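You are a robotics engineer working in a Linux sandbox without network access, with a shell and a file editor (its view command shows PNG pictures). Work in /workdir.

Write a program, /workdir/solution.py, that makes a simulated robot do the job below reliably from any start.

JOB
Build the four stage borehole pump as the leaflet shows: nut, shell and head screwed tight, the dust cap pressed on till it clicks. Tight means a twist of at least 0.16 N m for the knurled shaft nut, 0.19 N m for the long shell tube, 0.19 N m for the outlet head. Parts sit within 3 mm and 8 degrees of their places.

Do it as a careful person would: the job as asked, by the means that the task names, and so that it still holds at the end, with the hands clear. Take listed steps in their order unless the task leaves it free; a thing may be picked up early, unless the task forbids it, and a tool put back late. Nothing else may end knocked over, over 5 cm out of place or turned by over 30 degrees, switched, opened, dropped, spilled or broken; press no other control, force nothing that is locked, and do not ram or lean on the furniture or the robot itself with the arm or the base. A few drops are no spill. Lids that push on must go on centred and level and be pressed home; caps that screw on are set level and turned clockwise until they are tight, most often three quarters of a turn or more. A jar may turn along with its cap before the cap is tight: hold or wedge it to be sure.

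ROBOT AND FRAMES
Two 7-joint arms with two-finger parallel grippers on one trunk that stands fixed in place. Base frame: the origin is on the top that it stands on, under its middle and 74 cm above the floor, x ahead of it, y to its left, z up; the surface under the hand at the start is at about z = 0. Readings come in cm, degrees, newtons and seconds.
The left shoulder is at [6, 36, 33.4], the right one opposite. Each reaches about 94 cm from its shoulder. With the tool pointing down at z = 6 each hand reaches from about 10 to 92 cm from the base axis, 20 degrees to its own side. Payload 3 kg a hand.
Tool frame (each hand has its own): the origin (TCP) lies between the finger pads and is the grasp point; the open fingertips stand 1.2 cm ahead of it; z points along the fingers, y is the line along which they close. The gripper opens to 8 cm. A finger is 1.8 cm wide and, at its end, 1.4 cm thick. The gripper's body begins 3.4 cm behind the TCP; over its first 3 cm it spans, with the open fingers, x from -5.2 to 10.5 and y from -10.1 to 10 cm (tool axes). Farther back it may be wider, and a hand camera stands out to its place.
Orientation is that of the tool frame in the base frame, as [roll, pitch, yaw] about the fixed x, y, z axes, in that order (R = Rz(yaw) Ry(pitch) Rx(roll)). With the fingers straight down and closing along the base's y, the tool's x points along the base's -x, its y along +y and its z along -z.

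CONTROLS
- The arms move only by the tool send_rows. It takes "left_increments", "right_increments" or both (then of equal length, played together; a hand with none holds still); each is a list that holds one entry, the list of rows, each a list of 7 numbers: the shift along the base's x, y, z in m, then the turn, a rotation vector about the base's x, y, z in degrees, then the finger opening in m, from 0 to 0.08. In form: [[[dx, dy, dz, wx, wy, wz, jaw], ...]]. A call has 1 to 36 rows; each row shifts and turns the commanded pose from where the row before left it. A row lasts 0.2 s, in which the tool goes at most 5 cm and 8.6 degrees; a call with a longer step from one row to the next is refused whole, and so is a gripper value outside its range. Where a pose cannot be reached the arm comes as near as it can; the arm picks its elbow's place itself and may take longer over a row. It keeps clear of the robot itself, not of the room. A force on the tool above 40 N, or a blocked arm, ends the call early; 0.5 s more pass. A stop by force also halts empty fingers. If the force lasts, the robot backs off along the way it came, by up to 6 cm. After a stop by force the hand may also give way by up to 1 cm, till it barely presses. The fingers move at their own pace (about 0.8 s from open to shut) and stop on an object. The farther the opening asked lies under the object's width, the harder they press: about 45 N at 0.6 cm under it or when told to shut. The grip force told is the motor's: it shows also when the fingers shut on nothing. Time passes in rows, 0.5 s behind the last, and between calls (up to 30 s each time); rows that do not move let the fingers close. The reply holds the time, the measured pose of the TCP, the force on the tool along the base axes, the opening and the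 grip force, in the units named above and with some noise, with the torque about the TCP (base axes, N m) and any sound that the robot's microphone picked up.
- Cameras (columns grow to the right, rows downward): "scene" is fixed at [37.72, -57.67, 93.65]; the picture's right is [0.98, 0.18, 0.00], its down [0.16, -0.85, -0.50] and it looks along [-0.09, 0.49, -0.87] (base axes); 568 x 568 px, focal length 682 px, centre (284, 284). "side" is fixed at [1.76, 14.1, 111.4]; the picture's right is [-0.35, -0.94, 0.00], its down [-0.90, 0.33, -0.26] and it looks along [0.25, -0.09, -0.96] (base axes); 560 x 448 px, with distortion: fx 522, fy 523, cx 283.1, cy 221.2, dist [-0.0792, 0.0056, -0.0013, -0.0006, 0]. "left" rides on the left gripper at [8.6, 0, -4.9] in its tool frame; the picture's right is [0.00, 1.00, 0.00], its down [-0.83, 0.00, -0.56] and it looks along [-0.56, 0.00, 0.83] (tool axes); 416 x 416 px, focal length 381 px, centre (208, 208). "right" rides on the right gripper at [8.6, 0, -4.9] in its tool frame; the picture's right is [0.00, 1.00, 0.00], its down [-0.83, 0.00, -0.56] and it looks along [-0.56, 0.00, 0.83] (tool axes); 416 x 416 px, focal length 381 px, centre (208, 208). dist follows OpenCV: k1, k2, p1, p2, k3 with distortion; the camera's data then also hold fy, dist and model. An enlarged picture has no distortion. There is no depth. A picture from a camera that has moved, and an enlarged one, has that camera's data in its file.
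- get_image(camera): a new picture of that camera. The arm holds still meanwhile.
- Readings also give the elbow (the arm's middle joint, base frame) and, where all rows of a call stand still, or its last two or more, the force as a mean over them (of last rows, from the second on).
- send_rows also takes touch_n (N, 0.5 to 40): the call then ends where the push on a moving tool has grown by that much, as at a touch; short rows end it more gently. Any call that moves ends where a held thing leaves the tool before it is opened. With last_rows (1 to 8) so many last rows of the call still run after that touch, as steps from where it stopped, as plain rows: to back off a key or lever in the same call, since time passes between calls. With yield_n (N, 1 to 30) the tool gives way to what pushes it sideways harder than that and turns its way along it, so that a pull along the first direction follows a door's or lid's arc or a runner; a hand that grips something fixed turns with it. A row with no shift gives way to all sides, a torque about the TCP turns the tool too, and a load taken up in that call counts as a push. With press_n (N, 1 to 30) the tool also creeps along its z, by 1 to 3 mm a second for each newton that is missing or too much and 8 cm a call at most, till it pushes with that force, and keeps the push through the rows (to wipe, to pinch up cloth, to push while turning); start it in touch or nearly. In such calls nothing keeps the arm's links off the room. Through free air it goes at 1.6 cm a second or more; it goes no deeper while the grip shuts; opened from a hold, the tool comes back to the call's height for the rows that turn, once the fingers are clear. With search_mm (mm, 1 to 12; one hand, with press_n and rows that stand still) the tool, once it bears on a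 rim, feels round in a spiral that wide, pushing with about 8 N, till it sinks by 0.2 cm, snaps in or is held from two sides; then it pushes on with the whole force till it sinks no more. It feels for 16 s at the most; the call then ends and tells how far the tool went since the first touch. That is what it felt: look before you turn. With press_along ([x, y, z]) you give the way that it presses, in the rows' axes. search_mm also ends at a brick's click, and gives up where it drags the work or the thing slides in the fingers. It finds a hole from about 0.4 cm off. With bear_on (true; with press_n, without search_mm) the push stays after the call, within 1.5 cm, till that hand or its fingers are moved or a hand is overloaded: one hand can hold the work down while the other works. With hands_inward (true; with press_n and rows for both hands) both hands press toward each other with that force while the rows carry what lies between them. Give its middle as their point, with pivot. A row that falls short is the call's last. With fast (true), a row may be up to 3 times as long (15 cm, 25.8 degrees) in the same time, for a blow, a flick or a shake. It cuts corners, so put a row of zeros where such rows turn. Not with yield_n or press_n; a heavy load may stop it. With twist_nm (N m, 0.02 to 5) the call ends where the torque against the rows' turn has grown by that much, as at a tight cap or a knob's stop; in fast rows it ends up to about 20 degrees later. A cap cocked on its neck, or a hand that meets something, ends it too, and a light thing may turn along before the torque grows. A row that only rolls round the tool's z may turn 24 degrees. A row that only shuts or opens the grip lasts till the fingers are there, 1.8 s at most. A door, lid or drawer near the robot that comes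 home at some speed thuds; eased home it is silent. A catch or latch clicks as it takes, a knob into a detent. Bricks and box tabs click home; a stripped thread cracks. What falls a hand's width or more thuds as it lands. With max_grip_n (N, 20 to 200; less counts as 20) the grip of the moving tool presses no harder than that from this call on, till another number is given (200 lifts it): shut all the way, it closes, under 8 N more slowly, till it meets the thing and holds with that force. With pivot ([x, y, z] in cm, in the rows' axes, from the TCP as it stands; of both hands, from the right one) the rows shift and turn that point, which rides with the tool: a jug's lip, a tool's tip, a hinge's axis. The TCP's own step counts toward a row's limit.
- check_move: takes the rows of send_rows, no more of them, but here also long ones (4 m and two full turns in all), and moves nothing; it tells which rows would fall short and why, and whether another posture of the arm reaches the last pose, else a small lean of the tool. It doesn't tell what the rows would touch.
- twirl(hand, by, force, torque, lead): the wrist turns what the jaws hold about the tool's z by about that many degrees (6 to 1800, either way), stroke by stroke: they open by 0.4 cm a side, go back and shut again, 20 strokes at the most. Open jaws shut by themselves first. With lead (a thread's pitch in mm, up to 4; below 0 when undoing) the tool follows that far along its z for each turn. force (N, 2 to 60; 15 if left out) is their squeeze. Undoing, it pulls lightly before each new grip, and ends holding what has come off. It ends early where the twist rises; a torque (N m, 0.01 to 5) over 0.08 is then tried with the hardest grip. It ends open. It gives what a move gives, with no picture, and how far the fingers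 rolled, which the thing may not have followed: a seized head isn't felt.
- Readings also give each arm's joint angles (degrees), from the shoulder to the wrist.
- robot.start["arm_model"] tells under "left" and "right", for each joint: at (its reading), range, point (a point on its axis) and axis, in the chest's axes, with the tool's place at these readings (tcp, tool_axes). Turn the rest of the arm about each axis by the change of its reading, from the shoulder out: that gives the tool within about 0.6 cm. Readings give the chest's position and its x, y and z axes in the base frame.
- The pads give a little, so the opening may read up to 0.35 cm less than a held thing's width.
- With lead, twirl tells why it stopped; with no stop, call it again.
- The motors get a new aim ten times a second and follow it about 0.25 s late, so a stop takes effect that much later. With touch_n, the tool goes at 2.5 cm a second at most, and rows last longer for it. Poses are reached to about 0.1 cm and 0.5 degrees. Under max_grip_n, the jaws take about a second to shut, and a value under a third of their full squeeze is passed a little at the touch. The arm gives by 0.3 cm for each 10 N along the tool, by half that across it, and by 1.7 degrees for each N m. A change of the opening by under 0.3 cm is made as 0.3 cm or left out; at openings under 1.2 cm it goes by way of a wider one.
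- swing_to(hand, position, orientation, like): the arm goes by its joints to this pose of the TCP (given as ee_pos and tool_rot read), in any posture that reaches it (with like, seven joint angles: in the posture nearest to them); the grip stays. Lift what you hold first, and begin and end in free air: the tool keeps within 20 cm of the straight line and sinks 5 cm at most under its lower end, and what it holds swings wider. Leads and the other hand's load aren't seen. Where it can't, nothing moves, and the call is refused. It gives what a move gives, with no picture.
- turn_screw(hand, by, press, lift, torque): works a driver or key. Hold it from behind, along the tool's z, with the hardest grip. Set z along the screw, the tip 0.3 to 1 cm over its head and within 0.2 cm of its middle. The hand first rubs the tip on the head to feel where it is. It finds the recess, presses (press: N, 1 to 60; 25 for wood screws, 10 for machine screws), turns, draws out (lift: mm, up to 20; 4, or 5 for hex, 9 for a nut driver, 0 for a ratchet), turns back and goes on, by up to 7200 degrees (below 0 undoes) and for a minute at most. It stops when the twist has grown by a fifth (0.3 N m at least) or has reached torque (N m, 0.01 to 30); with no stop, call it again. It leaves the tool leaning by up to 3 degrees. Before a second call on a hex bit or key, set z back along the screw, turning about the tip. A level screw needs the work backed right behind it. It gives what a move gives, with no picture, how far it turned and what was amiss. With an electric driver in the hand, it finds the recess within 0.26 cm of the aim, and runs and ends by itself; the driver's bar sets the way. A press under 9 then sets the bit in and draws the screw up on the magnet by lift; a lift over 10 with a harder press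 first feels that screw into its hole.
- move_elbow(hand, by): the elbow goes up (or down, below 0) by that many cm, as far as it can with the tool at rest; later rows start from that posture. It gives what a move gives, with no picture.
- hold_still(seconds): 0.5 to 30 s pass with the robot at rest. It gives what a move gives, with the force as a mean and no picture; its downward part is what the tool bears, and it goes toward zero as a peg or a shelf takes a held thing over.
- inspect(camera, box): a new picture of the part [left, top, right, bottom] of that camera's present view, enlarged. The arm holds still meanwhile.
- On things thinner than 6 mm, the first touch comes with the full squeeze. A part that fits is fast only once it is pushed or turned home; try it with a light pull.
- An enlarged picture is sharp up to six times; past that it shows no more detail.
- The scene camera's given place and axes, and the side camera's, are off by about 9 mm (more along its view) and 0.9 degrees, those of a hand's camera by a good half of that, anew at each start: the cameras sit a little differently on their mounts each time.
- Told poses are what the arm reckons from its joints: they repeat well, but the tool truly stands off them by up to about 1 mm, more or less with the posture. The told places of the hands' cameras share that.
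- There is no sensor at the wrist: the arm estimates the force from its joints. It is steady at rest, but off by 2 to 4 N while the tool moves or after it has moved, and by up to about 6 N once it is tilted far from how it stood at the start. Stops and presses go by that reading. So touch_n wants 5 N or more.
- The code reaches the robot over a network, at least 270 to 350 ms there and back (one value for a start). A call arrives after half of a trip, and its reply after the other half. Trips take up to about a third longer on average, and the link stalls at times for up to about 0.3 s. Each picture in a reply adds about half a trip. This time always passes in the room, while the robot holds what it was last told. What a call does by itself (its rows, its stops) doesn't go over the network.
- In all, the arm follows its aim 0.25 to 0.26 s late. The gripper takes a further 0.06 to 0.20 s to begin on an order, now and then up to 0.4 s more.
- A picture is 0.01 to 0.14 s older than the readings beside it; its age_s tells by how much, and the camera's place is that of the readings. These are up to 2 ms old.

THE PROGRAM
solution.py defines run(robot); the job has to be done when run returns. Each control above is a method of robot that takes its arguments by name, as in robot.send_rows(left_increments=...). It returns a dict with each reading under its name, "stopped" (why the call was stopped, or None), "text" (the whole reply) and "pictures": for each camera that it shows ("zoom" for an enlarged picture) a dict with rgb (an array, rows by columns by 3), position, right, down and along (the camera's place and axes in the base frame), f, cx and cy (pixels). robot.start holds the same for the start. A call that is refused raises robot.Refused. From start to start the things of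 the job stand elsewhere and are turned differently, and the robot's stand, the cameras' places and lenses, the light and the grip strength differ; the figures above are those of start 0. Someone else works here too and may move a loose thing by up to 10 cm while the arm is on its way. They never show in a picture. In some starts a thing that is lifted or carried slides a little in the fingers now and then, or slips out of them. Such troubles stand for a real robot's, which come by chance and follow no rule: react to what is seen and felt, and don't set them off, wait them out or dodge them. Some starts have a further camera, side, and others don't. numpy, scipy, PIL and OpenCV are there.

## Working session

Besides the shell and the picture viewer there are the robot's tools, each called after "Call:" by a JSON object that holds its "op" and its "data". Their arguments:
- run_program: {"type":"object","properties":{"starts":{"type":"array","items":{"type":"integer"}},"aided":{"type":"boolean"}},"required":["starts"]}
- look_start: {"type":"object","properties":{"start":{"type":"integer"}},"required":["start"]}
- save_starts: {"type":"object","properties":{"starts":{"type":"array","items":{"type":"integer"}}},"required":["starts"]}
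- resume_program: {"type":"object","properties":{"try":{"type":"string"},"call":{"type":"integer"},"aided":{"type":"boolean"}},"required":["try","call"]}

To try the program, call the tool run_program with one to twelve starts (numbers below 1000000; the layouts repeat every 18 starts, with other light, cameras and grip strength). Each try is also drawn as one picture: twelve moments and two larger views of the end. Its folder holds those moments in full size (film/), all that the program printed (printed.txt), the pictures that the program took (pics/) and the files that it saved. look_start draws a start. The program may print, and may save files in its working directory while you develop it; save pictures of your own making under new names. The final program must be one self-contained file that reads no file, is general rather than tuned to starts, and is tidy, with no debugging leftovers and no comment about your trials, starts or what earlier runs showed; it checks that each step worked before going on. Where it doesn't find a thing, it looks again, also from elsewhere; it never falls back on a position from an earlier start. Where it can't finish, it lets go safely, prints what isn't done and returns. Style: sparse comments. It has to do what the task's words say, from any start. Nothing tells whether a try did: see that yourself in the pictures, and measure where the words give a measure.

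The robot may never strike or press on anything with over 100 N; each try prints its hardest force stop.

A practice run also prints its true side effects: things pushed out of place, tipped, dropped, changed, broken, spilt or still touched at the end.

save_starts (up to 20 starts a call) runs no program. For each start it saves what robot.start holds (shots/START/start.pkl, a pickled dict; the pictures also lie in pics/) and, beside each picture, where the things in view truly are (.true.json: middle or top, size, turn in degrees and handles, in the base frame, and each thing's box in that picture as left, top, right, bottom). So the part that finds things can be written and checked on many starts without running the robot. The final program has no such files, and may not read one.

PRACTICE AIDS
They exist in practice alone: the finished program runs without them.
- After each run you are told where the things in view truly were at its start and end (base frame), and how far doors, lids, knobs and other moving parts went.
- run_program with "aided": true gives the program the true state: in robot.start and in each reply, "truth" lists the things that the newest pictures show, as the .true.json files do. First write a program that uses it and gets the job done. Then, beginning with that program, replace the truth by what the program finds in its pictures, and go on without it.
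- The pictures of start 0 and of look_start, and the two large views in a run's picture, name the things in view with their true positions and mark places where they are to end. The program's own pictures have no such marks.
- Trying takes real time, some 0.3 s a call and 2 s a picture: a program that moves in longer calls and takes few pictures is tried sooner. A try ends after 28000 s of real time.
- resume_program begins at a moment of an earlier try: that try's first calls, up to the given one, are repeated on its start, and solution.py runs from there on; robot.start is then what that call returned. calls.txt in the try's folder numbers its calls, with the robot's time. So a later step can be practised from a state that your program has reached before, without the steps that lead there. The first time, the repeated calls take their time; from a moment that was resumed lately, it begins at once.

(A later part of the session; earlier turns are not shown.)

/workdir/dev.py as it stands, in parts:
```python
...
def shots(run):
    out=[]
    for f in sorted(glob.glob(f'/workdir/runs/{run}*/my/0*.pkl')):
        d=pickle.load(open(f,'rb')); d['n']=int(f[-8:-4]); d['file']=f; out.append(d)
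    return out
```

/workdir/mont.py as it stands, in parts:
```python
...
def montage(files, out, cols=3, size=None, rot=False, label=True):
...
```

```bash
cd /workdir; cat src/f_bot.py src/h_eyes.py
```

```text
# ---------------------------------------------------------------- motion

SWING_APART = 9.5


def strain(arm, q):
    """How awkward postures are."""
    tight = np.maximum(20 - np.minimum(q - arm.low, arm.high - q), 0)
    stretch = np.maximum(STRAIGHT_ELBOW + 30 - q[..., 3], 0)
    return ((tight ** 2).sum(-1) + stretch ** 2) / 200 + (np.abs(q[..., 2]) + np.abs(q[..., 4])) / 60 + (q[..., 4] / 60) ** 2


class Body:
    """The robot, its last readings and what it knows of the room."""

    def __init__(self, robot):
        self.robot = robot
        self.last = robot.start
        self.arms = {hand: Arm(robot.start, hand) for hand in HANDS}
        self.room = Room(self.arms)
        self.aim = {hand: self.pose(hand) for hand in HANDS}
        self.jaw = {hand: self.width(hand) for hand in HANDS}
        self.load = dict.fromkeys(HANDS)
        self.stations = {}
        for hand in HANDS:
            p, R, links = self.arms[hand].shape(self.joints(hand))
            self.room.admit(np.vstack([links, placed(hand_balls(8), p, R)]))
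        self.parked = {'left': np.array([0, -32, 0, 115, 0, 90, -20.0]), 'right': np.array([-40, -30, 0, 136, 0, 74, 0.0])}

    def pose(self, hand):
        return (np.array(self.last[hand + '_ee_pos']),
                Rotation.from_euler('xyz', self.last[hand + '_tool_rot'], degrees=True).as_matrix())

    def joints(self, hand):
        return np.array(self.last[hand + '_joint angles'])

    def width(self, hand):
        return self.last[hand + '_grip_width']

    def force(self, hand):
        return np.array(self.last[hand + '_contact_force'])

    def call(self, name, **arguments):
        try:
            self.last = getattr(self.robot, name)(**arguments)
        except self.robot.Refused as refusal:
            raise Trouble(f'{name} was refused: {refusal}') from None
        return self.last

    def rows(self, hand, rows, **options):
        """Plays rows of shift (cm) and turn; returns why they were stopped, or None."""
        for first in range(0, len(rows), 36):
            part = np.array(rows[first:first + 36], float)
            sent = [[*(row[:3] / 100).tolist(), *row[3:].tolist(), min(self.jaw[hand], 8) / 100] for row in part]
            reply = self.call('send_rows', **{hand + '_increments': [sent]}, **options)
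            p, R = self.aim[hand]
            for row in part:
                p, R = p + row[:3], turn(row[3:]) @ R
            self.aim[hand] = p, R
            if reply['stopped'] or 'press_n' in options or np.linalg.norm(p - self.pose(hand)[0]) > 1:
                self.aim[hand] = self.pose(hand)
            if reply['stopped']:
                return reply['stopped']
        return None

    def steps(self, hand, p, R=None, step=3.0):
        p0, R0 = self.aim[hand]
        shift, swing = p - p0, np.zeros(3) if R is None else rotvec(R @ R0.T)
        count = int(max(np.linalg.norm(shift) / step, np.linalg.norm(swing) / 8)) + 1
        return [np.r_[shift, swing] / count] * count

    def line(self, hand, p, R=None, step=3.0, **options):
        return self.rows(hand, self.steps(hand, p, R, step), **options)

    def trim(self, hand, p, R):
        """Works off what the arm lacks of a pose."""
        for _ in range(3):
            at, turned = self.pose(hand)
            if np.linalg.norm(p - at) < 0.045 and np.linalg.norm(rotvec(R @ turned.T)) < 0.35:
                return
            self.line(hand, self.aim[hand][0] + 0.8 * (p - at), turn(0.8 * rotvec(R @ turned.T)) @ self.aim[hand][1])

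    def grip(self, hand, opening, **options):
        self.jaw[hand] = opening
        self.rows(hand, [np.zeros(6)], **options)
        return self.width(hand)

    def gaps(self, hand, q, skip=None, opening=None, alone=False):
        """Clearance of postures, overall and to the other arm; alone takes that one as parked."""
        other = HANDS[hand == 'left']
        p, R, links = self.arms[other].shape(self.parked[other] if alone else self.joints(other))
        balls = np.vstack([links, placed(hand_balls(self.width(other), self.load[other]), p, R)])
        tool = hand_balls(self.width(hand) if opening is None else opening, self.load[hand])
        return self.room.gap(hand, np.atleast_2d(q), tool, balls, skip)

    def postures(self, hand, p, R, need=0.5, **options):
        """Clear postures for a pose, the best first, with their costs."""
        arm = self.arms[hand]
        q = arm.postures(p, R, 2.0)
        q = q[np.argsort(strain(arm, q))[:24]]
        if not len(q):
            return q, np.zeros(0)
        gap, apart = self.gaps(hand, q, **options)
        cost = strain(arm, q) + 0.3 * np.maximum(3 - gap, 0) + 2 * np.maximum(1 - gap, 0) + 0.1 * np.maximum(SWING_APART - apart, 0)
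        order = [i for i in np.argsort(cost) if gap[i] > need]
        return q[order], cost[order]

    def clear(self, hand, q, margin, apart=0.0):
        """Whether a run of postures keeps a margin, of which less is asked near ends that are tight themselves."""
        gap, between = self.gaps(hand, q)
        travel = np.abs(q - q[0]).max(1)
        ends = np.minimum(gap[0] + travel / 30, gap[-1] + (travel[-1] - travel) / 30) - 0.3
        return bool((gap >= np.minimum(margin, ends)).all() and between.min() > apart)

    def clear_swing(self, hand, a, b, margin, shunned):
        if any(np.abs(end - q).max() < 4 for q in shunned for end in (a, b)):
            return False
        t = np.linspace(0, 1, int(np.abs(b - a).max() / 2.5) + 3)[:, None]
        q = a + t * (b - a)
        p, R, _ = self.arms[hand].shape(q)
        if (np.linalg.norm(p - p[0] - t * (p[-1] - p[0]), axis=1).max() > 16 or p[:, 2].min() < min(p[[0, -1], 2]) - 3
                or R[:, 2, 2].max() > R[[0, -1], 2, 2].max() + 0.25):
            return False
        return self.clear(hand, q, margin, SWING_APART)

    def waypoints(self, hand):
        if hand not in self.stations:
            arm, found = self.arms[hand], []
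            for reach, bearing, z, yaw in itertools.product((36, 52), range(-110, 111, 22), (24, 40), (-70, 0, 70)):
                q = arm.postures(arm.shoulder * [1, 1, 0] + reach * heading(bearing) + z * UP, downward(bearing + yaw))
                if len(q):
                    elbow = arm.frames(q)[0][:, 3, 1]
                    found.append(q[np.argmin(strain(arm, q) + 0.3 * np.maximum(elbow - self.room.wall_y + 12, 0))])
            self.stations[hand] = np.array(found)
        return self.stations[hand]

    def escapes(self, hand, q, margin, tries):
        """A tree of clear straight ways from q, as postures and the index of each one's parent."""
        arm, chance = self.arms[hand], np.random.default_rng(tries)
        p, R, _ = arm.shape(q)
        out, home = unit((p - arm.shoulder) * [1, 1, 0]), unit(([36, arm.shoulder[1] / 4, 0] - p) * [1, 1, 0])
        shifts = [8 * UP, 16 * UP, 26 * UP, 10 * out + 5 * UP, 14 * out + 18 * UP, -10 * R[:, 2] + 2 * UP, -12 * out + 8 * UP]
        shifts += [length * home + rise * UP for length, rise in ((7, 3), (14, 2), (14, 8), (22, 5), (22, 16), (30, 12))]
        nodes, parents, scores = [q], [None], [0.0]
        for i in range(len(shifts) + tries):
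            if i < len(shifts):
                parent, shift, swing = 0, shifts[i], np.zeros(3)
            else:
                parent = int(np.argmax(scores + chance.normal(0, 4, len(scores))))
                shift, swing = chance.normal(0, 7, 3) + 3 * UP, chance.normal(0, 1, 3) * [8, 8, 20]
            p, R, _ = arm.shape(nodes[parent])
            way = arm.follow(nodes[parent], p + shift, turn(swing) @ R)
            if way is not None and self.clear(hand, way, margin):
                gap, apart = self.gaps(hand, way[-1])
                if gap[0] > margin:
                    nodes.append(way[-1])
                    parents.append(parent)
                    scores.append(min(gap[0], 6) + min(apart[0], 14) - strain(arm, way[-1]))
        return nodes, parents

    def route(self, hand, goal, margin, tries, shunned):
        """Legs (straight or not, posture) to the goal, by a lazy search over waypoints; None if there is no way."""
        arm, start = self.arms[hand], self.joints(hand)
        way = arm.follow(start, *arm.shape(goal)[:2]) if np.abs(goal - start).max() < 45 else None
        if way is not None and np.abs(way[-1] - goal).max() < 12 and self.clear(hand, way, margin):
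            return [(True, goal)]
        if self.clear_swing(hand, start, goal, margin, shunned):
            return [(False, goal)]
        (exits, after), (entries, before) = (self.escapes(hand, q, margin, tries) for q in (start, goal))
        stations, end = self.waypoints(hand), len(exits)
        nodes = np.vstack([*exits, *entries, stations[self.gaps(hand, stations)[0] > margin]])
        straight = {(a, b) for b, a in enumerate(after) if b} | {(end + a, end + b) for a, b in enumerate(before) if a}
        cost = np.linalg.norm((nodes[:, None] - nodes) * [1, 1, 0.8, 1, 0.5, 0.5, 0.3], axis=-1) + 20
        usable = np.flatnonzero(self.gaps(hand, nodes)[1] > SWING_APART)
        queue, reached = [(0.0, 0.0, [0])], set()
        for _ in range(600):
            while queue and queue[0][2][-1] in reached:
                heapq.heappop(queue)
            if not queue:
                break
            _, spent, path = heapq.heappop(queue)
            node = path[-1]
            if node and tuple(path[-2:]) not in straight and not self.clear_swing(hand, *nodes[path[-2:]], margin, shunned):
                continue
            if node == end:
                return [(leg in straight, nodes[leg[1]]) for leg in zip(path, path[1:])]
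            reached.add(node)
            for other in {b for a, b in straight if a == node} | set(usable if node in usable else ()):
                total = spent + cost[node, other]
                heapq.heappush(queue, (total + 1.5 * cost[other, end] * (other != end), total, path + [int(other)]))
        return None

    def travel(self, hand, goal):
        shunned = []
        for _ in range(8):
            routes = (self.route(hand, goal, *effort, shunned) for effort in ((2.0, 0), (2.0, 40), (0.7, 0), (0.7, 120)))
            route = next(filter(None, routes), None)
            for straight, q in route or ():
                p, R, _ = self.arms[hand].shape(q)
                if straight:
                    stopped = self.line(hand, p, R)
                else:
                    angles = Rotation.from_matrix(R).as_euler('xyz', degrees=True)
                    try:
                        reply = self.call('swing_to', hand=hand, position=p.tolist(), orientation=angles.tolist(), like=q.tolist())
                    except Trouble:
                        shunned += [q] + [self.joints(hand)] * (len(shunned) > 0)
                        break
                    stopped = reply['stopped']
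                    self.aim[hand] = self.pose(hand) if stopped else (p, R)
                if stopped:
                    raise Trouble(stopped)
            else:
                if route:
                    return
                break
        raise Trouble(f'no clear way for the {hand} arm')

    def go(self, hand, p, R, need=0.5):
        q, _ = self.postures(hand, np.asarray(p, float), R, need)
        if not len(q):
            raise Trouble(f'the {hand} hand cannot get to {np.round(p)}')
        self.travel(hand, q[0])

    def park(self, hand):
        if np.abs(self.joints(hand) - self.parked[hand]).max() > 12:
            self.travel(hand, self.parked[hand])

    def use(self, hand):
        self.park(HANDS[hand == 'left'])


# ---------------------------------------------------------------- looking

SURVEY = [('right', 42, -14), ('right', 44, -42), ('right', 16, -44), ('right', 10, -14), ('right', 12, 14),
          ('left', 42, 14), ('left', 44, 42), ('left', 22, 42)]


def view_pose(target, bearing, elevation, distance):
    """The tool pose whose camera looks at the target."""
    R = downward(bearing, elevation - 55.8)
    return target - R @ (CAMERA_AT + distance * CAMERA_AXES[:, 2]), R


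def sight(picture, shape, pose, *covers):
    """pose(x) is the shape's pose in the base frame."""
    return Sight(picture, shape, lambda x: picture.relative(*pose(x)), covers)


class Eyes(Body):
    def __init__(self, robot):
        super().__init__(robot)
        self.mount = {hand: np.zeros(6) for hand in HANDS}
        self.base = {}
        self.base_yaw, self.phase = 0.0, None

    def snap(self, hand, around=None, half=None):
        """A picture from a hand's camera, enlarged round a point if one is given."""
        self.call('hold_still', seconds=0.5)
        p, R = self.pose(hand)
        if around is None:
            reply = self.robot.get_image(camera=hand)
        else:
            seen = (around - p - R @ CAMERA_AT) @ R @ CAMERA_AXES
            size = np.clip(CAMERA_F * half / seen[2], 36, CAMERA_MIDDLE)
            u, v = np.clip(CAMERA_MIDDLE + CAMERA_F * seen[:2] / seen[2], size, 2 * CAMERA_MIDDLE - size)
            reply = self.robot.inspect(camera=hand, box=[int(c) for c in (u - size, v - size, u + size, v + size)])
        picture = Picture(next(iter(reply['pictures'].values())), self.mount[hand], self.width(hand))
        picture.drift = p - picture.tool[0]
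        return picture

    def vantage(self, hand, target, distance, elevations, bearings=range(0, 360, 30)):
        """Goes to the handiest pose from which the camera has a free view of the target."""
        arm, other = self.arms[hand], HANDS[hand == 'left']
        blockers = np.vstack([self.arms[other].shape(self.parked[other])[2], self.room.mast])
        best = None
        for (rank, elevation), bearing in itertools.product(enumerate(elevations), bearings):
            p, R = view_pose(target, bearing, elevation, distance)
            if best and 0.5 * rank > best[0] or self.room.hand_gap(placed(hand_balls(8), p, R)) < 1.5:
                continue
            q, cost = self.postures(hand, p, R, 1.0, alone=True)
            if len(q):
                ray = np.linspace(np.r_[p + R @ CAMERA_AT, 0], np.r_[target, 0], 12)[2:]
                free = min(ball_gaps(ray, np.vstack([blockers, arm.shape(q[0])[2][:21]])).min(), 6)
                cost = cost[0] + 0.5 * rank + 0.3 * (6 - free) + np.abs(q[0] - self.joints(hand)).max() / 100
                if best is None or cost < best[0]:
                    best = cost, q[0]
        if best is None:
            raise Trouble(f'the {hand} camera has no view of {np.round(target)}')
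        self.use(hand)
        self.travel(hand, best[1])

    def calibrate(self, hand, base):
        """Finds how the camera sits on its hand, and where that hand has the pump's axis."""
        ahead = np.degrees(np.arctan2(*(base - self.arms[hand].shoulder)[1::-1]))
        outward = -np.sign(ahead)
        pictures = []
        self.use(hand)
        for yaw, lean, height, back in ((90, 0, 3.5, 0), (0, 25, 16, 0), (-90, 0, 3.5, 0), (-20, -22, 3, 10)):
            R = downward(ahead + outward * yaw, lean)
            self.go(hand, base + (SHAFT_TOP + height) * UP - back * heading(yaw_of(R)), R)
            pictures.append(self.snap(hand, base + 9 * UP, 13))

        def sights(shape):
            return [Sight(picture, shape, lambda x, picture=picture: picture.relative(x[:3], turn([0, 0, x[3]]), x[4:]))
                    for picture in pictures]

        guess, leeway = np.r_[base[:2], 0, self.base_yaw, np.zeros(6)], np.array([1, 1, 0.01, 2, 1, 1, 1, 0.5, 0.5, 0.5])
        x, support = fit(sights(pump_shape()), guess, leeway, (0.7, 0.5, 0.35, 0.25, 0.15, 0.1, 0.06))
        if self.phase is None:
            phases = np.arange(0, 60, 3)
            marks = [fit(sights(Shape(SHAFT_OUTLINE, lines=hexagon(phase), core=0.45)), x, leeway / 100, [0.02])[1] for phase in phases]
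            self.phase = phases[np.argmax(ndimage.gaussian_filter1d(marks, 1, mode='wrap'))]
            print('phase', self.phase, np.round(marks, 2))
        x, support = fit(sights(pump_shape((), self.phase)), x, leeway, (0.06, 0.04, 0.03), guess)
        print('calibrated', hand, x.round(3), support)
        if support < 0.3:
            raise Trouble(f'the {hand} camera does not make out the pump base')
        self.base[hand], self.base_yaw, self.mount[hand] = x[:3], x[3], x[4:]
```

```bash
cd /workdir; cat src/i_hands.py src/j_job.py
```

```text
# ---------------------------------------------------------------- picking and placing

# Leans of the hand with what each costs. At 45 degrees the shaft passes the palm, so a part can be lowered far down it.
LEVEL = {0: 0.0}
STEEP = {0: 0.0, 20: 0.6, -20: 0.6, 32: 1.0, -27: 1.2, 45: 1.2, 50: 1.6, 55: 2.0}
DEEP = {45: 0.0, 50: 0.6, 55: 1.5, 0: 2.5, 20: 3.0, -20: 3.0, 32: 3.2, -27: 3.5}
LYING = {45: 0.0, 35: 0.5, -25: 0.3, -12: 0.8, 0: 1.5}
HOVER, LIFT = 8.0, 1.5


def grasp_pose(thing, yaw, lean):
    R = downward(yaw, lean)
    pad = R @ [-0.7 * np.clip(lean / 40, -1, 1), 0, 1.2]
    tip = 1.2 * abs(R[2, 2]) + 0.9 * abs(R[2, 0])
    if thing.upright():
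        return (thing.middle() - pad) * [1, 1, 0] + (thing.p[2] + GRIPS[thing.kind][1] + tip) * UP, R
    at = thing.p + max(thing.shape.height - 1.4, thing.shape.height / 2) * thing.R[:, 2]
    return at + max(tip + 0.2 - at[2], 0.1) * UP, R


def opening_for(thing):
    return min(GRIPS[thing.kind][0] + 1.8, 8.0)


class Hands(Eyes):
    def __init__(self, robot):
        super().__init__(robot)
        self.hand, self.held = 'right', None

    def use(self, hand):
        super().use(hand)
        self.hand = hand

    def approach(self, hand, q, thing, opening):
        """The posture at which a clear way to the grasp at q begins, or None."""
        arm = self.arms[hand]
        p, R, _ = arm.shape(q)
        rise = arm.follow(q, p + LIFT * UP, R)
        for steep in (0, 0.7, 3) if rise is not None else ():
            way = arm.follow(rise[-1], p + LIFT * UP + (HOVER - LIFT) * unit(steep * UP - R[:, 2]), R)
            if way is not None and self.gaps(hand, way, thing, opening, True)[0].min() > 0.4:
                return way[-1]
        return None

    def best_grasp(self, thing, leans, limit=np.inf):
        """The handiest grasp under a limit of cost, as (cost, hand, yaw, lean, posture above it), or None."""
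        best, opening = None, opening_for(thing)
        ways = itertools.product(leans.items(), range(0, 360, 10))
        if not thing.upright():
            ways = [((lean, extra), thing.bearing() + 180 * (lean <= 0)) for lean, extra in LYING.items()]
        for (lean, extra), yaw in ways:
            p, R = grasp_pose(thing, yaw, lean)
            if extra > limit or self.room.hand_gap(placed(hand_balls(opening), p, R), thing) < 0.25:
                continue
            for hand in HANDS:
                if any(hand == h and lean == tilt and abs(wrap(yaw - turned)) < 20 for h, turned, tilt in thing.failed):
                    continue
                postures, costs = self.postures(hand, p, R, 0.25, skip=thing, opening=opening, alone=True)
                for q, cost in zip(postures[:6:2], costs[:6:2] + extra + 0.3 * (hand != self.hand)):
                    above = self.approach(hand, q, thing, opening) if cost < limit else None
                    if above is not None:
                        best, limit = (cost, hand, yaw, lean, above), cost
        return best

    def locate(self, thing, picture):
        """Refines where a thing on the bench is; returns how well the picture bears it out."""
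        if thing.upright():
            starts = [[*thing.p[:2], 0, yaw] for yaw in (range(0, 60, 12) if thing.kind == 'impeller' else [0])]

            def pose(x):
                return x[:3], turn([0, 0, x[3]])
        else:
            starts = [[*thing.middle()[:2], thing.shape.radius, 0]]

            def pose(x):
                R = turn([0, 0, x[3]]) @ thing.R
                return x[:3] - R[:, 2] * thing.shape.height / 2, R
        edges = sight(picture, thing.shape, pose)
        x, support = max((fit([edges], x, [1, 1, 0.03, 20], (0.4, 0.25, 0.15, 0.08, 0.04, 0.03)) for x in starts), key=lambda f: f[1])
        print('located', thing.kind, x.round(2), round(support, 2))
        if support > 0.4:
            thing.p, thing.R = pose(x)
        return support

    def reachable(self, hand, *places):
        shifts = np.diff([self.aim[hand][0], *places], axis=0) / 100
        rows = [[*shift.tolist(), 0, 0, 0, min(self.jaw[hand], 8) / 100] for shift in shifts]
        return 'fall short' not in self.robot.check_move(**{hand + '_increments': [rows]})['text']

    def holds(self, hand, thing):
        return abs(self.width(hand) + 0.2 - GRIPS[thing.kind][0]) < 0.5 and self.last[hand + '_finger_force'] > 8

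    def take(self, thing, grasp):
        """One try at a grasp; returns None when the thing is in hand, else what was amiss."""
        _, hand, yaw, lean, above = grasp
        self.use(hand)
        self.grip(hand, opening_for(thing))
        self.travel(hand, above)
        picture = self.snap(hand, thing.middle(), np.hypot(thing.shape.radius, thing.shape.height / 2) + 1.5)
        if self.locate(thing, picture) <= 0.4:
            return 'unseen'
        if not thing.upright():
            yaw += wrap(thing.bearing() - yaw, 180)
        p, R = grasp_pose(thing, yaw, lean)
        hover, goal = self.aim[hand][0], p + picture.drift
        if not self.reachable(hand, goal + LIFT * UP, goal):
            thing.failed.append(grasp[1:4])
            return 'barred'
        if self.line(hand, goal + LIFT * UP, R, 1.0, touch_n=9) or self.line(hand, goal, R, 0.5, touch_n=9):
            self.line(hand, hover)
            thing.failed.append(grasp[1:4])
            return 'blocked'
        self.trim(hand, goal, R)
        self.grip(hand, 0, max_grip_n=200)
        if self.holds(hand, thing):
            self.rows(hand, [np.r_[LIFT / 3 * UP, 0, 0, 0]] * 3)
        if self.holds(hand, thing):
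            self.line(hand, hover, step=1.5)
        if not self.holds(hand, thing):
            self.grip(hand, opening_for(thing))
            self.line(hand, hover)
            return 'lost'
        self.room.things.remove(thing)
        thing.p, thing.R = (thing.p - p) @ R, R.T @ thing.R
        self.held, self.load[hand] = thing, thing.balls()
        return None

    def in_hand(self, picture):
        """Refines how the held part sits between the fingers."""
        thing, (p, R) = self.held, picture.tool
        half = thing.shape.height / 2

        def seat(x):
            Q = turn([x[3], x[4], 0]) @ thing.R @ turn([0, 0, x[5]])
            return thing.middle() + x[:3] - half * Q[:, 2], Q

        edges = sight(picture, thing.shape, lambda x: (p + R @ seat(x)[0], R @ seat(x)[1]))
        x, support = fit([edges], np.zeros(6), [0.2, 0.05, 0.02, 0.5, 1, 8], (0.15, 0.1, 0.06, 0.04, 0.025, 0.02))
        slid, better = fit([edges], np.zeros(6), [0.5, 0.05, 0.5, 1, 8, 8], (0.3, 0.2, 0.15, 0.1, 0.06, 0.04, 0.025, 0.02))
        print('   loose', slid.round(2), round(better, 2))
        if better > support + 0.06:
            x, support = slid, better
        print('in hand', thing.kind, x.round(2), round(support, 2))
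        if support > 0.35:
            thing.p, thing.R = seat(x)
        return support

    def pose_for(self, foot, yaw):
        """The tool pose near a yaw that has the held part upright with its foot at a place."""
        thing = self.held
        R = downward(yaw)
        axis = R @ thing.R[:, 2]
        R = turn(unit(np.cross(axis, UP)) * np.degrees(np.arccos(np.clip(axis[2], -1, 1)))) @ R
        if thing.kind == 'impeller':
            x, y, _ = R @ thing.R[:, 0]
            R = turn([0, 0, wrap(self.base_yaw + self.phase - np.degrees(np.arctan2(y, x)), 60)]) @ R
        return foot - R @ thing.p, R

    def bring(self, foot, depth):
        """Carries the held part to where it can be lowered by depth from a place; returns the tool's yaw there."""
        hand, best = self.hand, None
        arm = self.arms[hand]
        for yaw in range(0, 360, 20):
            p, R = self.pose_for(foot, yaw)
            postures, costs = self.postures(hand, p, R, 0.2)
            for q, cost in zip(postures[:6:2], costs[:6:2] + np.abs(postures[:6:2] - self.joints(hand)).max(1) / 150):
                way = arm.follow(q, p - depth * UP, R) if best is None or cost < best[0] else None
                if way is not None and self.sweep_gap(way, foot[2] > HEX_TOP) > 0.5:
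                    cost += strain(arm, way[-1]) / 2
                    best = (cost, yaw, q) if best is None or cost < best[0] else best
        if best is None:
            raise Trouble(f'the {hand} hand cannot bring the {self.held.kind} to {np.round(foot)}')
        self.travel(hand, best[2])
        return best[1]

    def sweep_gap(self, way, at_pump):
        """Clearance of postures at the pump, which the hand and its load may come near."""
        pump, load = self.room.pump, self.load[self.hand]
        self.room.pump, self.load[self.hand] = pump[:1] if at_pump else pump, None
        gap = self.gaps(self.hand, way)[0].min()
        self.room.pump, self.load[self.hand] = pump, load
        return gap

    def let_go(self, opening):
        self.grip(self.hand, opening)
        self.held = self.load[self.hand] = None

    def stand_up(self, avoid=None):
        """Stands the held part on a free place of the bench."""
        hand, thing = self.hand, self.held
        spots = np.array([[x, y, 0.0] for x in range(22, 50, 4) for y in range(-44, 45, 4)])
        balls = np.column_stack([spots + 3 * UP, np.full(len(spots), thing.shape.radius)])
        free = np.minimum.reduce([self.room.loose_gaps(balls), self.room.fixed_gaps(balls) - 4, self.room.stand_gaps(balls) - 8])
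        if avoid is not None:
            free = np.minimum(free, np.linalg.norm(spots - avoid, axis=1) - 20)
        handy = np.minimum(free, 8) - np.linalg.norm(spots - [38, 0.6 * self.arms[hand].shoulder[1], 0], axis=1) / 6
        for spot in spots[[i for i in np.argsort(-handy) if free[i] > 3][:12]]:
            try:
                yaw = self.bring(spot + 5 * UP, 5)
                break
            except Trouble:
                continue
        else:
            raise Trouble(f'no place to stand the {thing.kind}')
        self.in_hand(self.snap(hand))
        p, R = self.pose_for(spot, yaw)
        self.line(hand, p + UP, R)
        self.line(hand, p - 0.5 * UP, R, 0.2, touch_n=6)
        self.let_go(opening_for(thing))
        self.line(hand, p + 0.5 * UP)
        self.line(hand, p + 3 * UP - 6 * R[:, 2])
        thing.p, thing.R, thing.failed = spot, np.eye(3), []
        self.room.things.append(thing)


# ---------------------------------------------------------------- the job

STACK = ([('sleeve', 3.0)] + [(kind, SEAT + rise + STAGE * stage) for stage in range(4)
                              for kind, rise in (('bowl', 0), ('impeller', 0.5), ('diffuser', 1.4))] + [('bearing', SEAT + 4 * STAGE)])


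class Fitter(Hands):
    def __init__(self, robot):
        super().__init__(robot)
        self.fitted, self.pump = [], None

    def note(self, *parts):
        self.fitted += parts
        self.pump = pump_shape(self.fitted, self.phase)
        x, y, _ = self.base[self.hand]
        tops = [(x, y, SHAPES[kind].radius + 0.1, z + SHAPES[kind].height) for kind, z in self.fitted[-3:]]
        self.room.pump = [(x, y, 7.8, 1.2), (x, y, 2.85, 7), (x, y, 0.55, SHAFT_TOP)] + tops

    def choose(self, things, leans):
        best = None
        for thing in things:
            grasp = self.best_grasp(thing, leans, best[1][0] if best else np.inf)
            best = (thing, grasp) if grasp else best
            if thing.kind in EITHER_WAY and not thing.upright():
                thing.swap_ends()
                grasp = self.best_grasp(thing, leans, best[1][0] if best else np.inf)
                best = (thing, grasp) if grasp else best
                if not grasp:
                    thing.swap_ends()
        return best

    def make_room(self, wanted, leans):
        """Puts a neighbour aside that is in the way of the hand."""
        things = self.room.things

        def apart(thing):
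            return min(np.linalg.norm(thing.middle() - other.middle()) for other in wanted)

        near = sorted((thing for thing in things if thing not in wanted and apart(thing) < 22), key=apart)
        for gone in [[thing] for thing in near] + [near[:count] for count in range(2, len(near) + 1)]:
            self.room.things = [thing for thing in things if thing not in gone]
            helps = self.choose(wanted, leans)
            self.room.things = things
            choice = helps and self.choose(gone, STEEP)
            if choice:
                print('== aside', choice[0].kind, choice[0].p.round(1), choice[1][:4])
                if self.take(*choice) is None:
                    self.stand_up(helps[0].p)
                return
        raise Trouble(f'no way to take the {wanted[0].kind}')

    def fetch(self, kind, leans):
        for _ in range(10):
            wanted = [thing for thing in self.room.things if thing.kind == kind]
            choice = self.choose(wanted, leans)
            if choice is None:
                self.make_room(wanted, leans)
                continue
            thing, grasp = choice
            print('==', kind, thing.p.round(1), np.round(grasp[0], 2), grasp[1:4], grasp[4].round())
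            lying = not thing.upright()
            amiss = self.take(thing, grasp)
            if amiss is None and not lying:
                return
            if amiss is None:
                self.stand_up()
            print('amiss', amiss)
        raise Trouble(f'could not take a {kind}')

    def pump_sight(self, picture, *covers):
        return sight(picture, self.pump, lambda x: (self.base[self.hand] + x[:3], turn([0, 0, self.base_yaw])), *covers)

    def align(self, height, yaw):
        """Looks at the held part and the pump, and puts the part's foot on the axis; returns the tool's place for a foot at 0."""
        hand, thing = self.hand, self.held
        picture = self.snap(hand)
        self.in_hand(picture)
        p, R = picture.tool
        edges = self.pump_sight(picture, (thing.shape, p + R @ thing.p, R @ thing.R))
        shift, support = fit([edges], np.zeros(3), [0.06, 0.06, 0.02], (0.12, 0.08, 0.05, 0.03))
        print('pump', shift.round(2), round(support, 2))
        p, R = self.pose_for(self.base[hand] + shift * (support > 0.25) + picture.drift, yaw)
        self.line(hand, p + height * UP, R)
        self.trim(hand, p + height * UP, R)
        return p

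    def sink(self, zero, height, step, force=7):
        """Lowers the held part's foot to a height or till it touches; returns how high it is then."""
        hand = self.hand
        self.line(hand, self.aim[hand][0] - (self.pose(hand)[0][2] - zero[2] - height) * UP, step=step, touch_n=force)
        return self.pose(hand)[0][2] - zero[2]

    def lowest(self, seat):
        """How far down the shaft the held part's foot goes before it is let go: the shaft's tip must not meet the hand."""
        seat += 0.9 if self.held.kind == 'impeller' else 0.35
        for z in np.arange(SHAFT_TOP, seat, -0.1):
            p, R = self.pose_for((z - 0.1) * UP, 0)
            if post_gaps(placed(HAND_BALLS, p, R), [(0, 0, 0.5, SHAFT_TOP)]).min() < 0.05:
                return z
        return seat

    def measure(self, kind, seat):
        """Looks from two sides at a part on the pump; returns its shift, its tilt and how well the pictures bear that out."""
        hand, shape = self.hand, SHAPES[kind]
        base = self.base[hand]
        top, pictures = base + (seat + shape.height / 2) * UP, []
        bearings = np.arange(0, 360, 20)
        for _ in range(2):
            self.vantage(hand, top, max(17, self.pump.height - seat + 13), (48, 56), bearings)
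            pictures.append(self.snap(hand, top, max(5.5, shape.height / 2 + 2)))
            bearings = yaw_of(self.pose(hand)[1]) + np.array([-110, -90, -70, 70, 90, 110])
        upright = turn([0, 0, self.base_yaw + self.phase])

        def pose(x):
            R = turn([x[6], x[7], 0]) @ upright @ turn([0, 0, x[8]])
            return top + x[:3] + x[3:6] - R[:, 2] * shape.height / 2, R

        own = [sight(picture, shape, pose, (self.pump, base, np.eye(3))) for picture in pictures]
        rest = [self.pump_sight(picture, (shape, *pose(np.zeros(9)))) for picture in pictures]
        x, _ = fit(own + rest, np.zeros(9), [0.06, 0.06, 0.03, 0.4, 0.4, 0.4, 6, 6, 8], (0.2, 0.12, 0.07, 0.04, 0.03))
        support = np.concatenate([edges.support for edges in own]).mean()
        print('measured', kind, x.round(2), round(support, 2))
        return x[3:6], np.hypot(x[6], x[7]), support

    def thread_on(self, kind, seat):
        self.fetch(kind, DEEP if seat < 11.5 and kind != 'impeller' else STEEP)
        hand, clear = self.hand, SHAFT_TOP + 0.5
        yaw = self.bring(self.base[hand] + (SHAFT_TOP + 3) * UP, SHAFT_TOP + 3 - self.lowest(seat))
        zero = self.align(clear, yaw)
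        low = self.lowest(seat)
        reached = self.sink(zero, max(low, HEX_TOP - 1.2), 0.25)
        if reached > low + 0.2 and not self.last['stopped']:
            reached = self.sink(zero, low, 0.5)
        print('lowered', kind, 'seat', seat, 'low', round(low, 2), 'at', round(reached, 2), bool(self.last['stopped']))
        self.let_go(opening_for(self.held) - 0.6)
        self.line(hand, zero + (clear + 2) * UP)
        self.measure(kind, seat)
        self.note((kind, seat))
```

```bash
cd /workdir; cat keep/flip_probe.py; echo -------; cat xp2.py; echo -------; cat solution.py; echo ------; cat lib.py; cat show.py; cat lg.sh
```

```text
import sys; sys.path.insert(0,'/workdir')
import dev; dev.load(globals()); exec(open('/workdir/xp2.py').read())
def put(b,kind,rim,seat):
    b.robot.tag=kind
    b.fetch(kind,LEVEL); h=b.hand
    yaw=b.bring(b.base[h]+(rim+3)*UP,rim+3-seat); zero=b.align(rim+.5,yaw)
    for i in range(6):
        z=b.sink(zero,seat-.5,.2,6); print('reached',z); b.snap(h); tr(b,kind)
        if z<seat+1.2: break
        b.rows(h,[np.zeros(6)]*4,press_n=8,search_mm=3)
    return zero
def screw(b,kind,zero,lead):
    h=b.hand
    for i in range(4):
        r=b.call('twirl',hand=h,by=360,force=20,torque=0.3,lead=lead); print('z',b.pose(h)[0]-zero); b.snap(h); tr(b,kind)
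        if 'stopped' in r['text']: break
    b.aim[h]=b.pose(h)
    for i in range(2):
        b.grip(h,0); b.rows(h,[[0,0,0,0,0,-1]]*3); b.grip(h,GRIPS[kind][0]+1.2); b.snap(h); tr(b,kind)
    b.let_go(GRIPS[kind][0]+1.8); b.line(h,b.aim[h][0]+7*UP)
def run(robot):
    con=dev.tofile(); robot=dev.Spy(robot,calls=700,seconds=1500)
    b=resume0(robot,14); h=b.hand='right'
    T=Thing('tube',[45.9,43.9,0]); b.room.things=[t for t in b.room.things if t.kind in('head','cap','valve')]+[T]
    b.note(('nut',17.05)); b.line(h,b.aim[h][0]+6*UP); robot.tag='flip'
    GRIPS['tube']=(5.48,10.5); g=b.best_grasp(T,{-45:0}); print(g); print(b.take(T,g)); GRIPS['tube']=(5.48,10.8); h=b.hand
    R=downward(60,45); p=np.array([40,-24,2.74+.1]); p=p+UP*(2.76-(p+R@T.middle())[2]); print(p,R@T.R[:,2])
    b.go(h,p+6*UP,R); b.in_hand(b.snap(h)); b.line(h,p+UP); b.line(h,p-.5*UP,step=.2,touch_n=6); b.let_go(7.5); b.line(h,p+8*UP)
    T.p,T.R=p+R@T.p,R@T.R; b.room.things.append(T); T.swap_ends(); T.p[2]=2.74
    g=b.best_grasp(T,STEEP); print(g); print(b.take(T,g)); b.stand_up()
    zero=put(b,'tube',18.3,5.8); screw(b,'tube',zero,1.5); b.note(('tube',5.9))
    zero=put(b,'head',19.3,18.4); screw(b,'head',zero,1.5); b.note(('head',18.5))
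    for el in (50,30):
        b.vantage(b.hand,b.base[b.hand]+19*UP,22,(el,)); b.snap(b.hand)
-------
# development: known parts instead of the survey
import pickle
np.set_printoptions(precision=2,suppress=True,linewidth=170)
NAMES={'strainer sleeve':'sleeve','stage bowl':'bowl','stage impeller':'impeller','diffuser plate':'diffuser','top bearing':'bearing','knurled shaft nut':'nut','check valve':'valve'}
def lying(kind,x,y,yaw):
    R=turn([0,0,yaw])@turn([0,90,0]); S=SHAPES[kind]; return Thing(kind,np.array([x,y,S.radius])-R[:,2]*S.height/2,R)
def known(layout):
    L=pickle.load(open('/tmp/layouts.pkl','rb'))[layout]
    T=[Thing(NAMES[t['name']],[*t['centre'][:2],0]) for t in L]
    if layout==0: T+=[lying('tube',34.2,36.35,20),Thing('head',[26.8,-8.9,0]),Thing('cap',[45.8,14.8,0])]
    return T
def start0(robot,gone=(),fitted=()):
    robot.start['arm_model']=pickle.load(open('/workdir/runs/007_start0/my/start.pkl','rb'))['arm_model']
    b=Fitter(robot); b.room.things=[t for t in known(0) if t.kind not in gone]
    C=pickle.load(open('/tmp/cal.pkl','rb')); b.base={h:C[h][:3].copy() for h in HANDS}; b.mount={h:C[h][3:] for h in HANDS}
    b.room.wall_y=61; b.room.leaflet=(53,-18,26); b.phase=0; b.note(*fitted); return b
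def truth(b):
    for t in sorted(b.robot.truth or [],key=lambda t:-t.get('centre',[0,0,0])[2]):
        c=t.get('centre')
        if c and np.hypot(*(c-b.base['right'])[:2])<4: print('    TRUE',t['name'],c,t['yaw'],t['tilt']); break
def refresh(b,thing):
    T=[t for t in b.robot.truth or [] if NAMES.get(t['name'])==thing.kind and t['centre'][2]<3]
    T=[t for t in T if not any(o is not thing and np.hypot(*(o.p[:2]-t['centre'][:2]))<1 for o in b.room.things)]
    if T:
        t=min(T,key=lambda t:np.hypot(*(thing.p[:2]-t['centre'][:2]))); thing.p=np.array([*t['centre'][:2],0]); print('refreshed',thing.p)
_take=Hands.take
def take(self,thing,grasp):
    a=_take(self,thing,grasp)
    if a=='unseen':
        self.vantage(self.hand,thing.p,40,(80,70,60)); self.snap(self.hand); refresh(self,thing)
    return a
Hands.take=take
def resume0(robot,n,used=()):
    b=start0(robot); b.base,b.mount,b.base_yaw,b.phase=pickle.load(open('/workdir/runs/020_start0/cal.pkl','rb'))
    b.room.things=[t for t in b.room.things if not any(np.hypot(*(t.p[:2]-u))<1 for u in used)]
    b.note(*STACK[:n]); return b
def top(b):
    for t in sorted(b.robot.truth or [],key=lambda t:-t.get('centre',[0,0,0])[2])[:3]: print('    TRUE',t)
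def tr(b,name):
    for t in b.robot.truth or []:
        if name in t['name']: print('    TRUE',t['name'],t['centre'],t['yaw'],t['tilt'],t.get('foot_top_z'))
-------
import sys; sys.path.insert(0,'/workdir')
import dev; dev.load(globals()); exec(open('/workdir/xp2.py').read())
def run(robot):
    con=dev.tofile(); robot=dev.Spy(robot,calls=700,seconds=1500)
    b=resume0(robot,14); h=b.hand='right'
    b.room.things=[t for t in b.room.things if t.kind in('cap','valve')]
    b.note(('nut',17.05),('tube',5.9),('head',18.5)); robot.tag='valve'
    b.fetch('valve',LEVEL); h=b.hand
    yaw=b.bring(b.base[h]+25.7*UP,6); zero=b.align(23.2,yaw)
    print('reached',b.sink(zero,19.8,.2,6)); b.snap(h); tr(b,'valve'); b.let_go(2.4); b.line(h,zero+25*UP)
    b.measure('valve',19.3); tr(b,'valve'); b.note(('valve',19.3)); robot.tag='cap'
    b.fetch('cap',LEVEL); h=b.hand
    yaw=b.bring(b.base[h]+26.5*UP,4.5); zero=b.align(24,yaw)
    print('reached',b.sink(zero,21.8,.1,6)); b.snap(h); tr(b,'cap')
    for f in (10,15,20,25,30):
        r=b.rows(h,[np.zeros(6)]*8,press_n=f); print('z',b.pose(h)[0]-zero); b.snap(h); tr(b,'cap')
    b.line(h,b.aim[h][0]+.6*UP,step=.1,touch_n=6); b.snap(h); tr(b,'cap')
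    b.let_go(5.5); b.line(h,zero+27*UP); b.measure('cap',22.2); tr(b,'cap'); tr(b,'valve')
------
import dev; dev.load(globals()); exec(open('/workdir/xp2.py').read())
from vis import *; from mont import montage
def pic(d,mount):
    return Picture(d['pic'],np.array(mount),d['r'][d['cam']+'_grip_width'])
def get(run,n): return [d for d in dev.shots(run) if d['n']==n][0]
import dev,cv2,numpy as np,sys,re
from mont import montage
run,pat=sys.argv[1],sys.argv[2]; cols=int(sys.argv[3]) if len(sys.argv)>3 else 4; size=int(sys.argv[4]) if len(sys.argv)>4 else 350
S=[d for d in dev.shots(run) if re.search(pat,f"{d['n']}:{d['tag']}")]
def im(d,g=1.3):
    a=d['pic']['rgb'][...,::-1]; a=(255*(a/255.)**(1/g)).astype('u1').copy(); cv2.putText(a,f"{d['n']} {d['tag']}",(4,16),0,.6,(0,255,255),2); return a
print(len(S)); montage([im(d) for d in S[:30]],'v/a.png',cols,size)
# compact log of a run
grep -v "get_image\|hold_still\|inspect\|check every" runs/$1*/my/log.txt | cut -c1-230 | sed 's/send_rows//; s/d\[0.0, 0.0, 0.0\]//; s/w\[-*0.0, -*0.0, -*0.0\]//; s/; the commanded pose.*//'
```

View /workdir/start0/pics/000_scene.png

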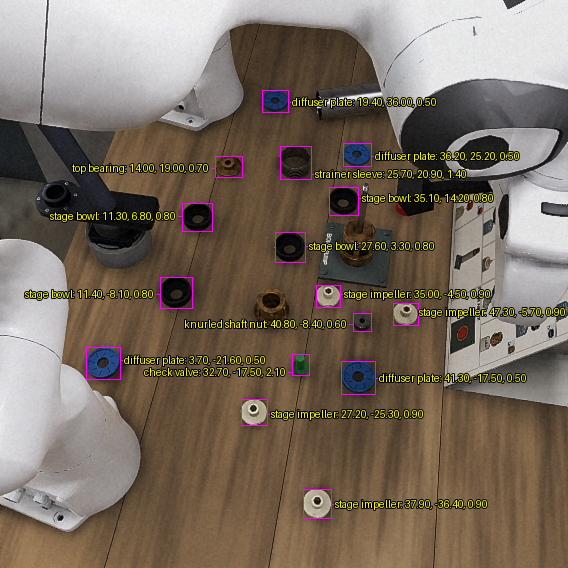

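```bash
cd /workdir; cat vis.py mont.py; ls runs; ls runs/015_start0/my runs/029_start6/my; ls /tmp/*.pkl; ls shots/0; ls v; cat > /tmp/t.py <<'E'
exec(open('/tmp/lib.py').read())
S=dev.shots('015_start0')
montage([d['pic']['rgb'][...,::-1] for d in S],'v/a.png',4,416)
for d in S: print(d['n'],d['cam'],d['pic']['position'],d['pic']['along'],d['pic']['rgb'].shape)
E
python3 - < /tmp/t.py
```

```text
import numpy as np,cv2
def proj(p,P):
    d=P-p['position']; z=d@p['along']; return p['cx']+p['f']*(d@p['right'])/z,p['cy']+p['f']*(d@p['down'])/z
def plane(pic,o,a,b,ra,rb,S,step,gain=1):
    A,B=np.meshgrid(np.arange(ra[0],ra[1],1/S),np.arange(rb[1],rb[0],-1/S))
    u,v=proj(pic,np.array(o)+A[...,None]*np.array(a)+B[...,None]*np.array(b))
    im=cv2.remap(pic['rgb'][...,::-1].copy(),u.astype('f')-.5,v.astype('f')-.5,2)
    im=(255*(im/255.)**(1/gain)).astype('u1')
    ov=im.copy()
    for x in np.arange(np.ceil(ra[0]),ra[1],step): cv2.line(ov,(int((x-ra[0])*S),0),(int((x-ra[0])*S),3000),(0,255,255),1); cv2.putText(im,f'{x:g}',(int((x-ra[0])*S),12),0,.4,(0,0,255))
    for y in np.arange(np.ceil(rb[0]),rb[1],step): cv2.line(ov,(0,int((rb[1]-y)*S)),(3000,int((rb[1]-y)*S)),(0,255,255),1); cv2.putText(im,f'{y:g}',(0,int((rb[1]-y)*S)),0,.4,(0,0,255))
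    return cv2.addWeighted(im,.75,ov,.25,0)
def draw(sight,x,k=1.5,gain=1):
    im=cv2.resize(sight.picture.rgb[...,::-1],None,fx=k,fy=k,interpolation=cv2.INTER_CUBIC)
    im=(255*(im/255.)**(1/gain)).astype('u1')
    for p,s in zip(sight.pixels(x),sight.support):
        u,v=(p+.5)*k-.5
        cv2.circle(im,(int(u*16),int(v*16)),16,(0,255,0) if s>.3 else (0,0,255),-1,cv2.LINE_AA,4)
    return im
import sys, cv2, numpy as np
def montage(files, out, cols=3, size=None, rot=False, label=True):
    ims=[]
    for f in files:
        im=cv2.imread(f) if isinstance(f,str) else f.copy()
        if size: im=cv2.resize(im,(size,size),interpolation=cv2.INTER_CUBIC if size>im.shape[0] else cv2.INTER_AREA)
        if rot: im=np.ascontiguousarray(im[::-1,::-1])
        if label and isinstance(f,str): cv2.putText(im,f.split('/')[-1][:-4],(3,14),0,0.45,(0,255,255),1)
        ims.append(im)
    H=max(i.shape[0] for i in ims); W=max(i.shape[1] for i in ims)
    ims=[cv2.copyMakeBorder(i,0,H-i.shape[0],0,W-i.shape[1],0) for i in ims]
    while len(ims)%cols: ims.append(np.zeros_like(ims[0]))
    cv2.imwrite(out,np.vstack([np.hstack(ims[i:i+cols]) for i in range(0,len(ims),cols)]))
if __name__=='__main__':
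    out,cols,size=sys.argv[1],int(sys.argv[2]),int(sys.argv[3])
    montage(sys.argv[4:],out,cols,abs(size) or None,size<0)
002_start0
003_start0
004_start0
005_start0
006_start0
007_start0
008_start0
009_start0
010_start0
011_start0
012_start0
013_start0
014_start0
015_start0
015_start1
015_start2
015_start3
015_start4
015_start5
016_start0
017_start0
018_start0
019_start0
020_start0
021_start0
022_start0
023_start0
024_start0
025_start0
026_start0
027_start0
028_start0
029_start10
029_start11
029_start12
029_start13
029_start6
029_start7
029_start8
029_start9
030_start0
031_start0
032_start0
runs/015_start0/my:
0004.pkl
0007.pkl
0010.pkl
0013.pkl
0016.pkl
0021.pkl
0024.pkl
0027.pkl
start.pkl

runs/029_start6/my:
0004.pkl
0007.pkl
0010.pkl
0013.pkl
0016.pkl
0021.pkl
0024.pkl
0027.pkl
log.txt
start.pkl
/tmp/M19.pkl
/tmp/cal.pkl
/tmp/layouts.pkl
/tmp/parts.pkl
pics
start.pkl
a.png
b.png
c.png
scenes0.png
scenes1.png
scenes2.png
4 right [ 37.91 -14.05  45.83] [ 0.09  0.   -1.  ] (416, 416, 3)
7 right [ 39.9  -42.01  45.82] [ 0.09  0.   -1.  ] (416, 416, 3)
10 right [ 13.9  -40.48  45.73] [ 0.04 -0.08 -1.  ] (416, 416, 3)
13 right [  7.92 -17.45  45.82] [ 0.04  0.07 -1.  ] (416, 416, 3)
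16 right [11.94 -0.19 43.72] [-0.    0.31 -0.95] (416, 416, 3)
21 left [40.   17.47 45.92] [ 0.04 -0.08 -1.  ] (416, 416, 3)
24 left [41.97 45.51 45.89] [ 0.04 -0.08 -1.  ] (416, 416, 3)
27 left [19.93 45.5  45.85] [ 0.04 -0.08 -1.  ] (416, 416, 3)
```

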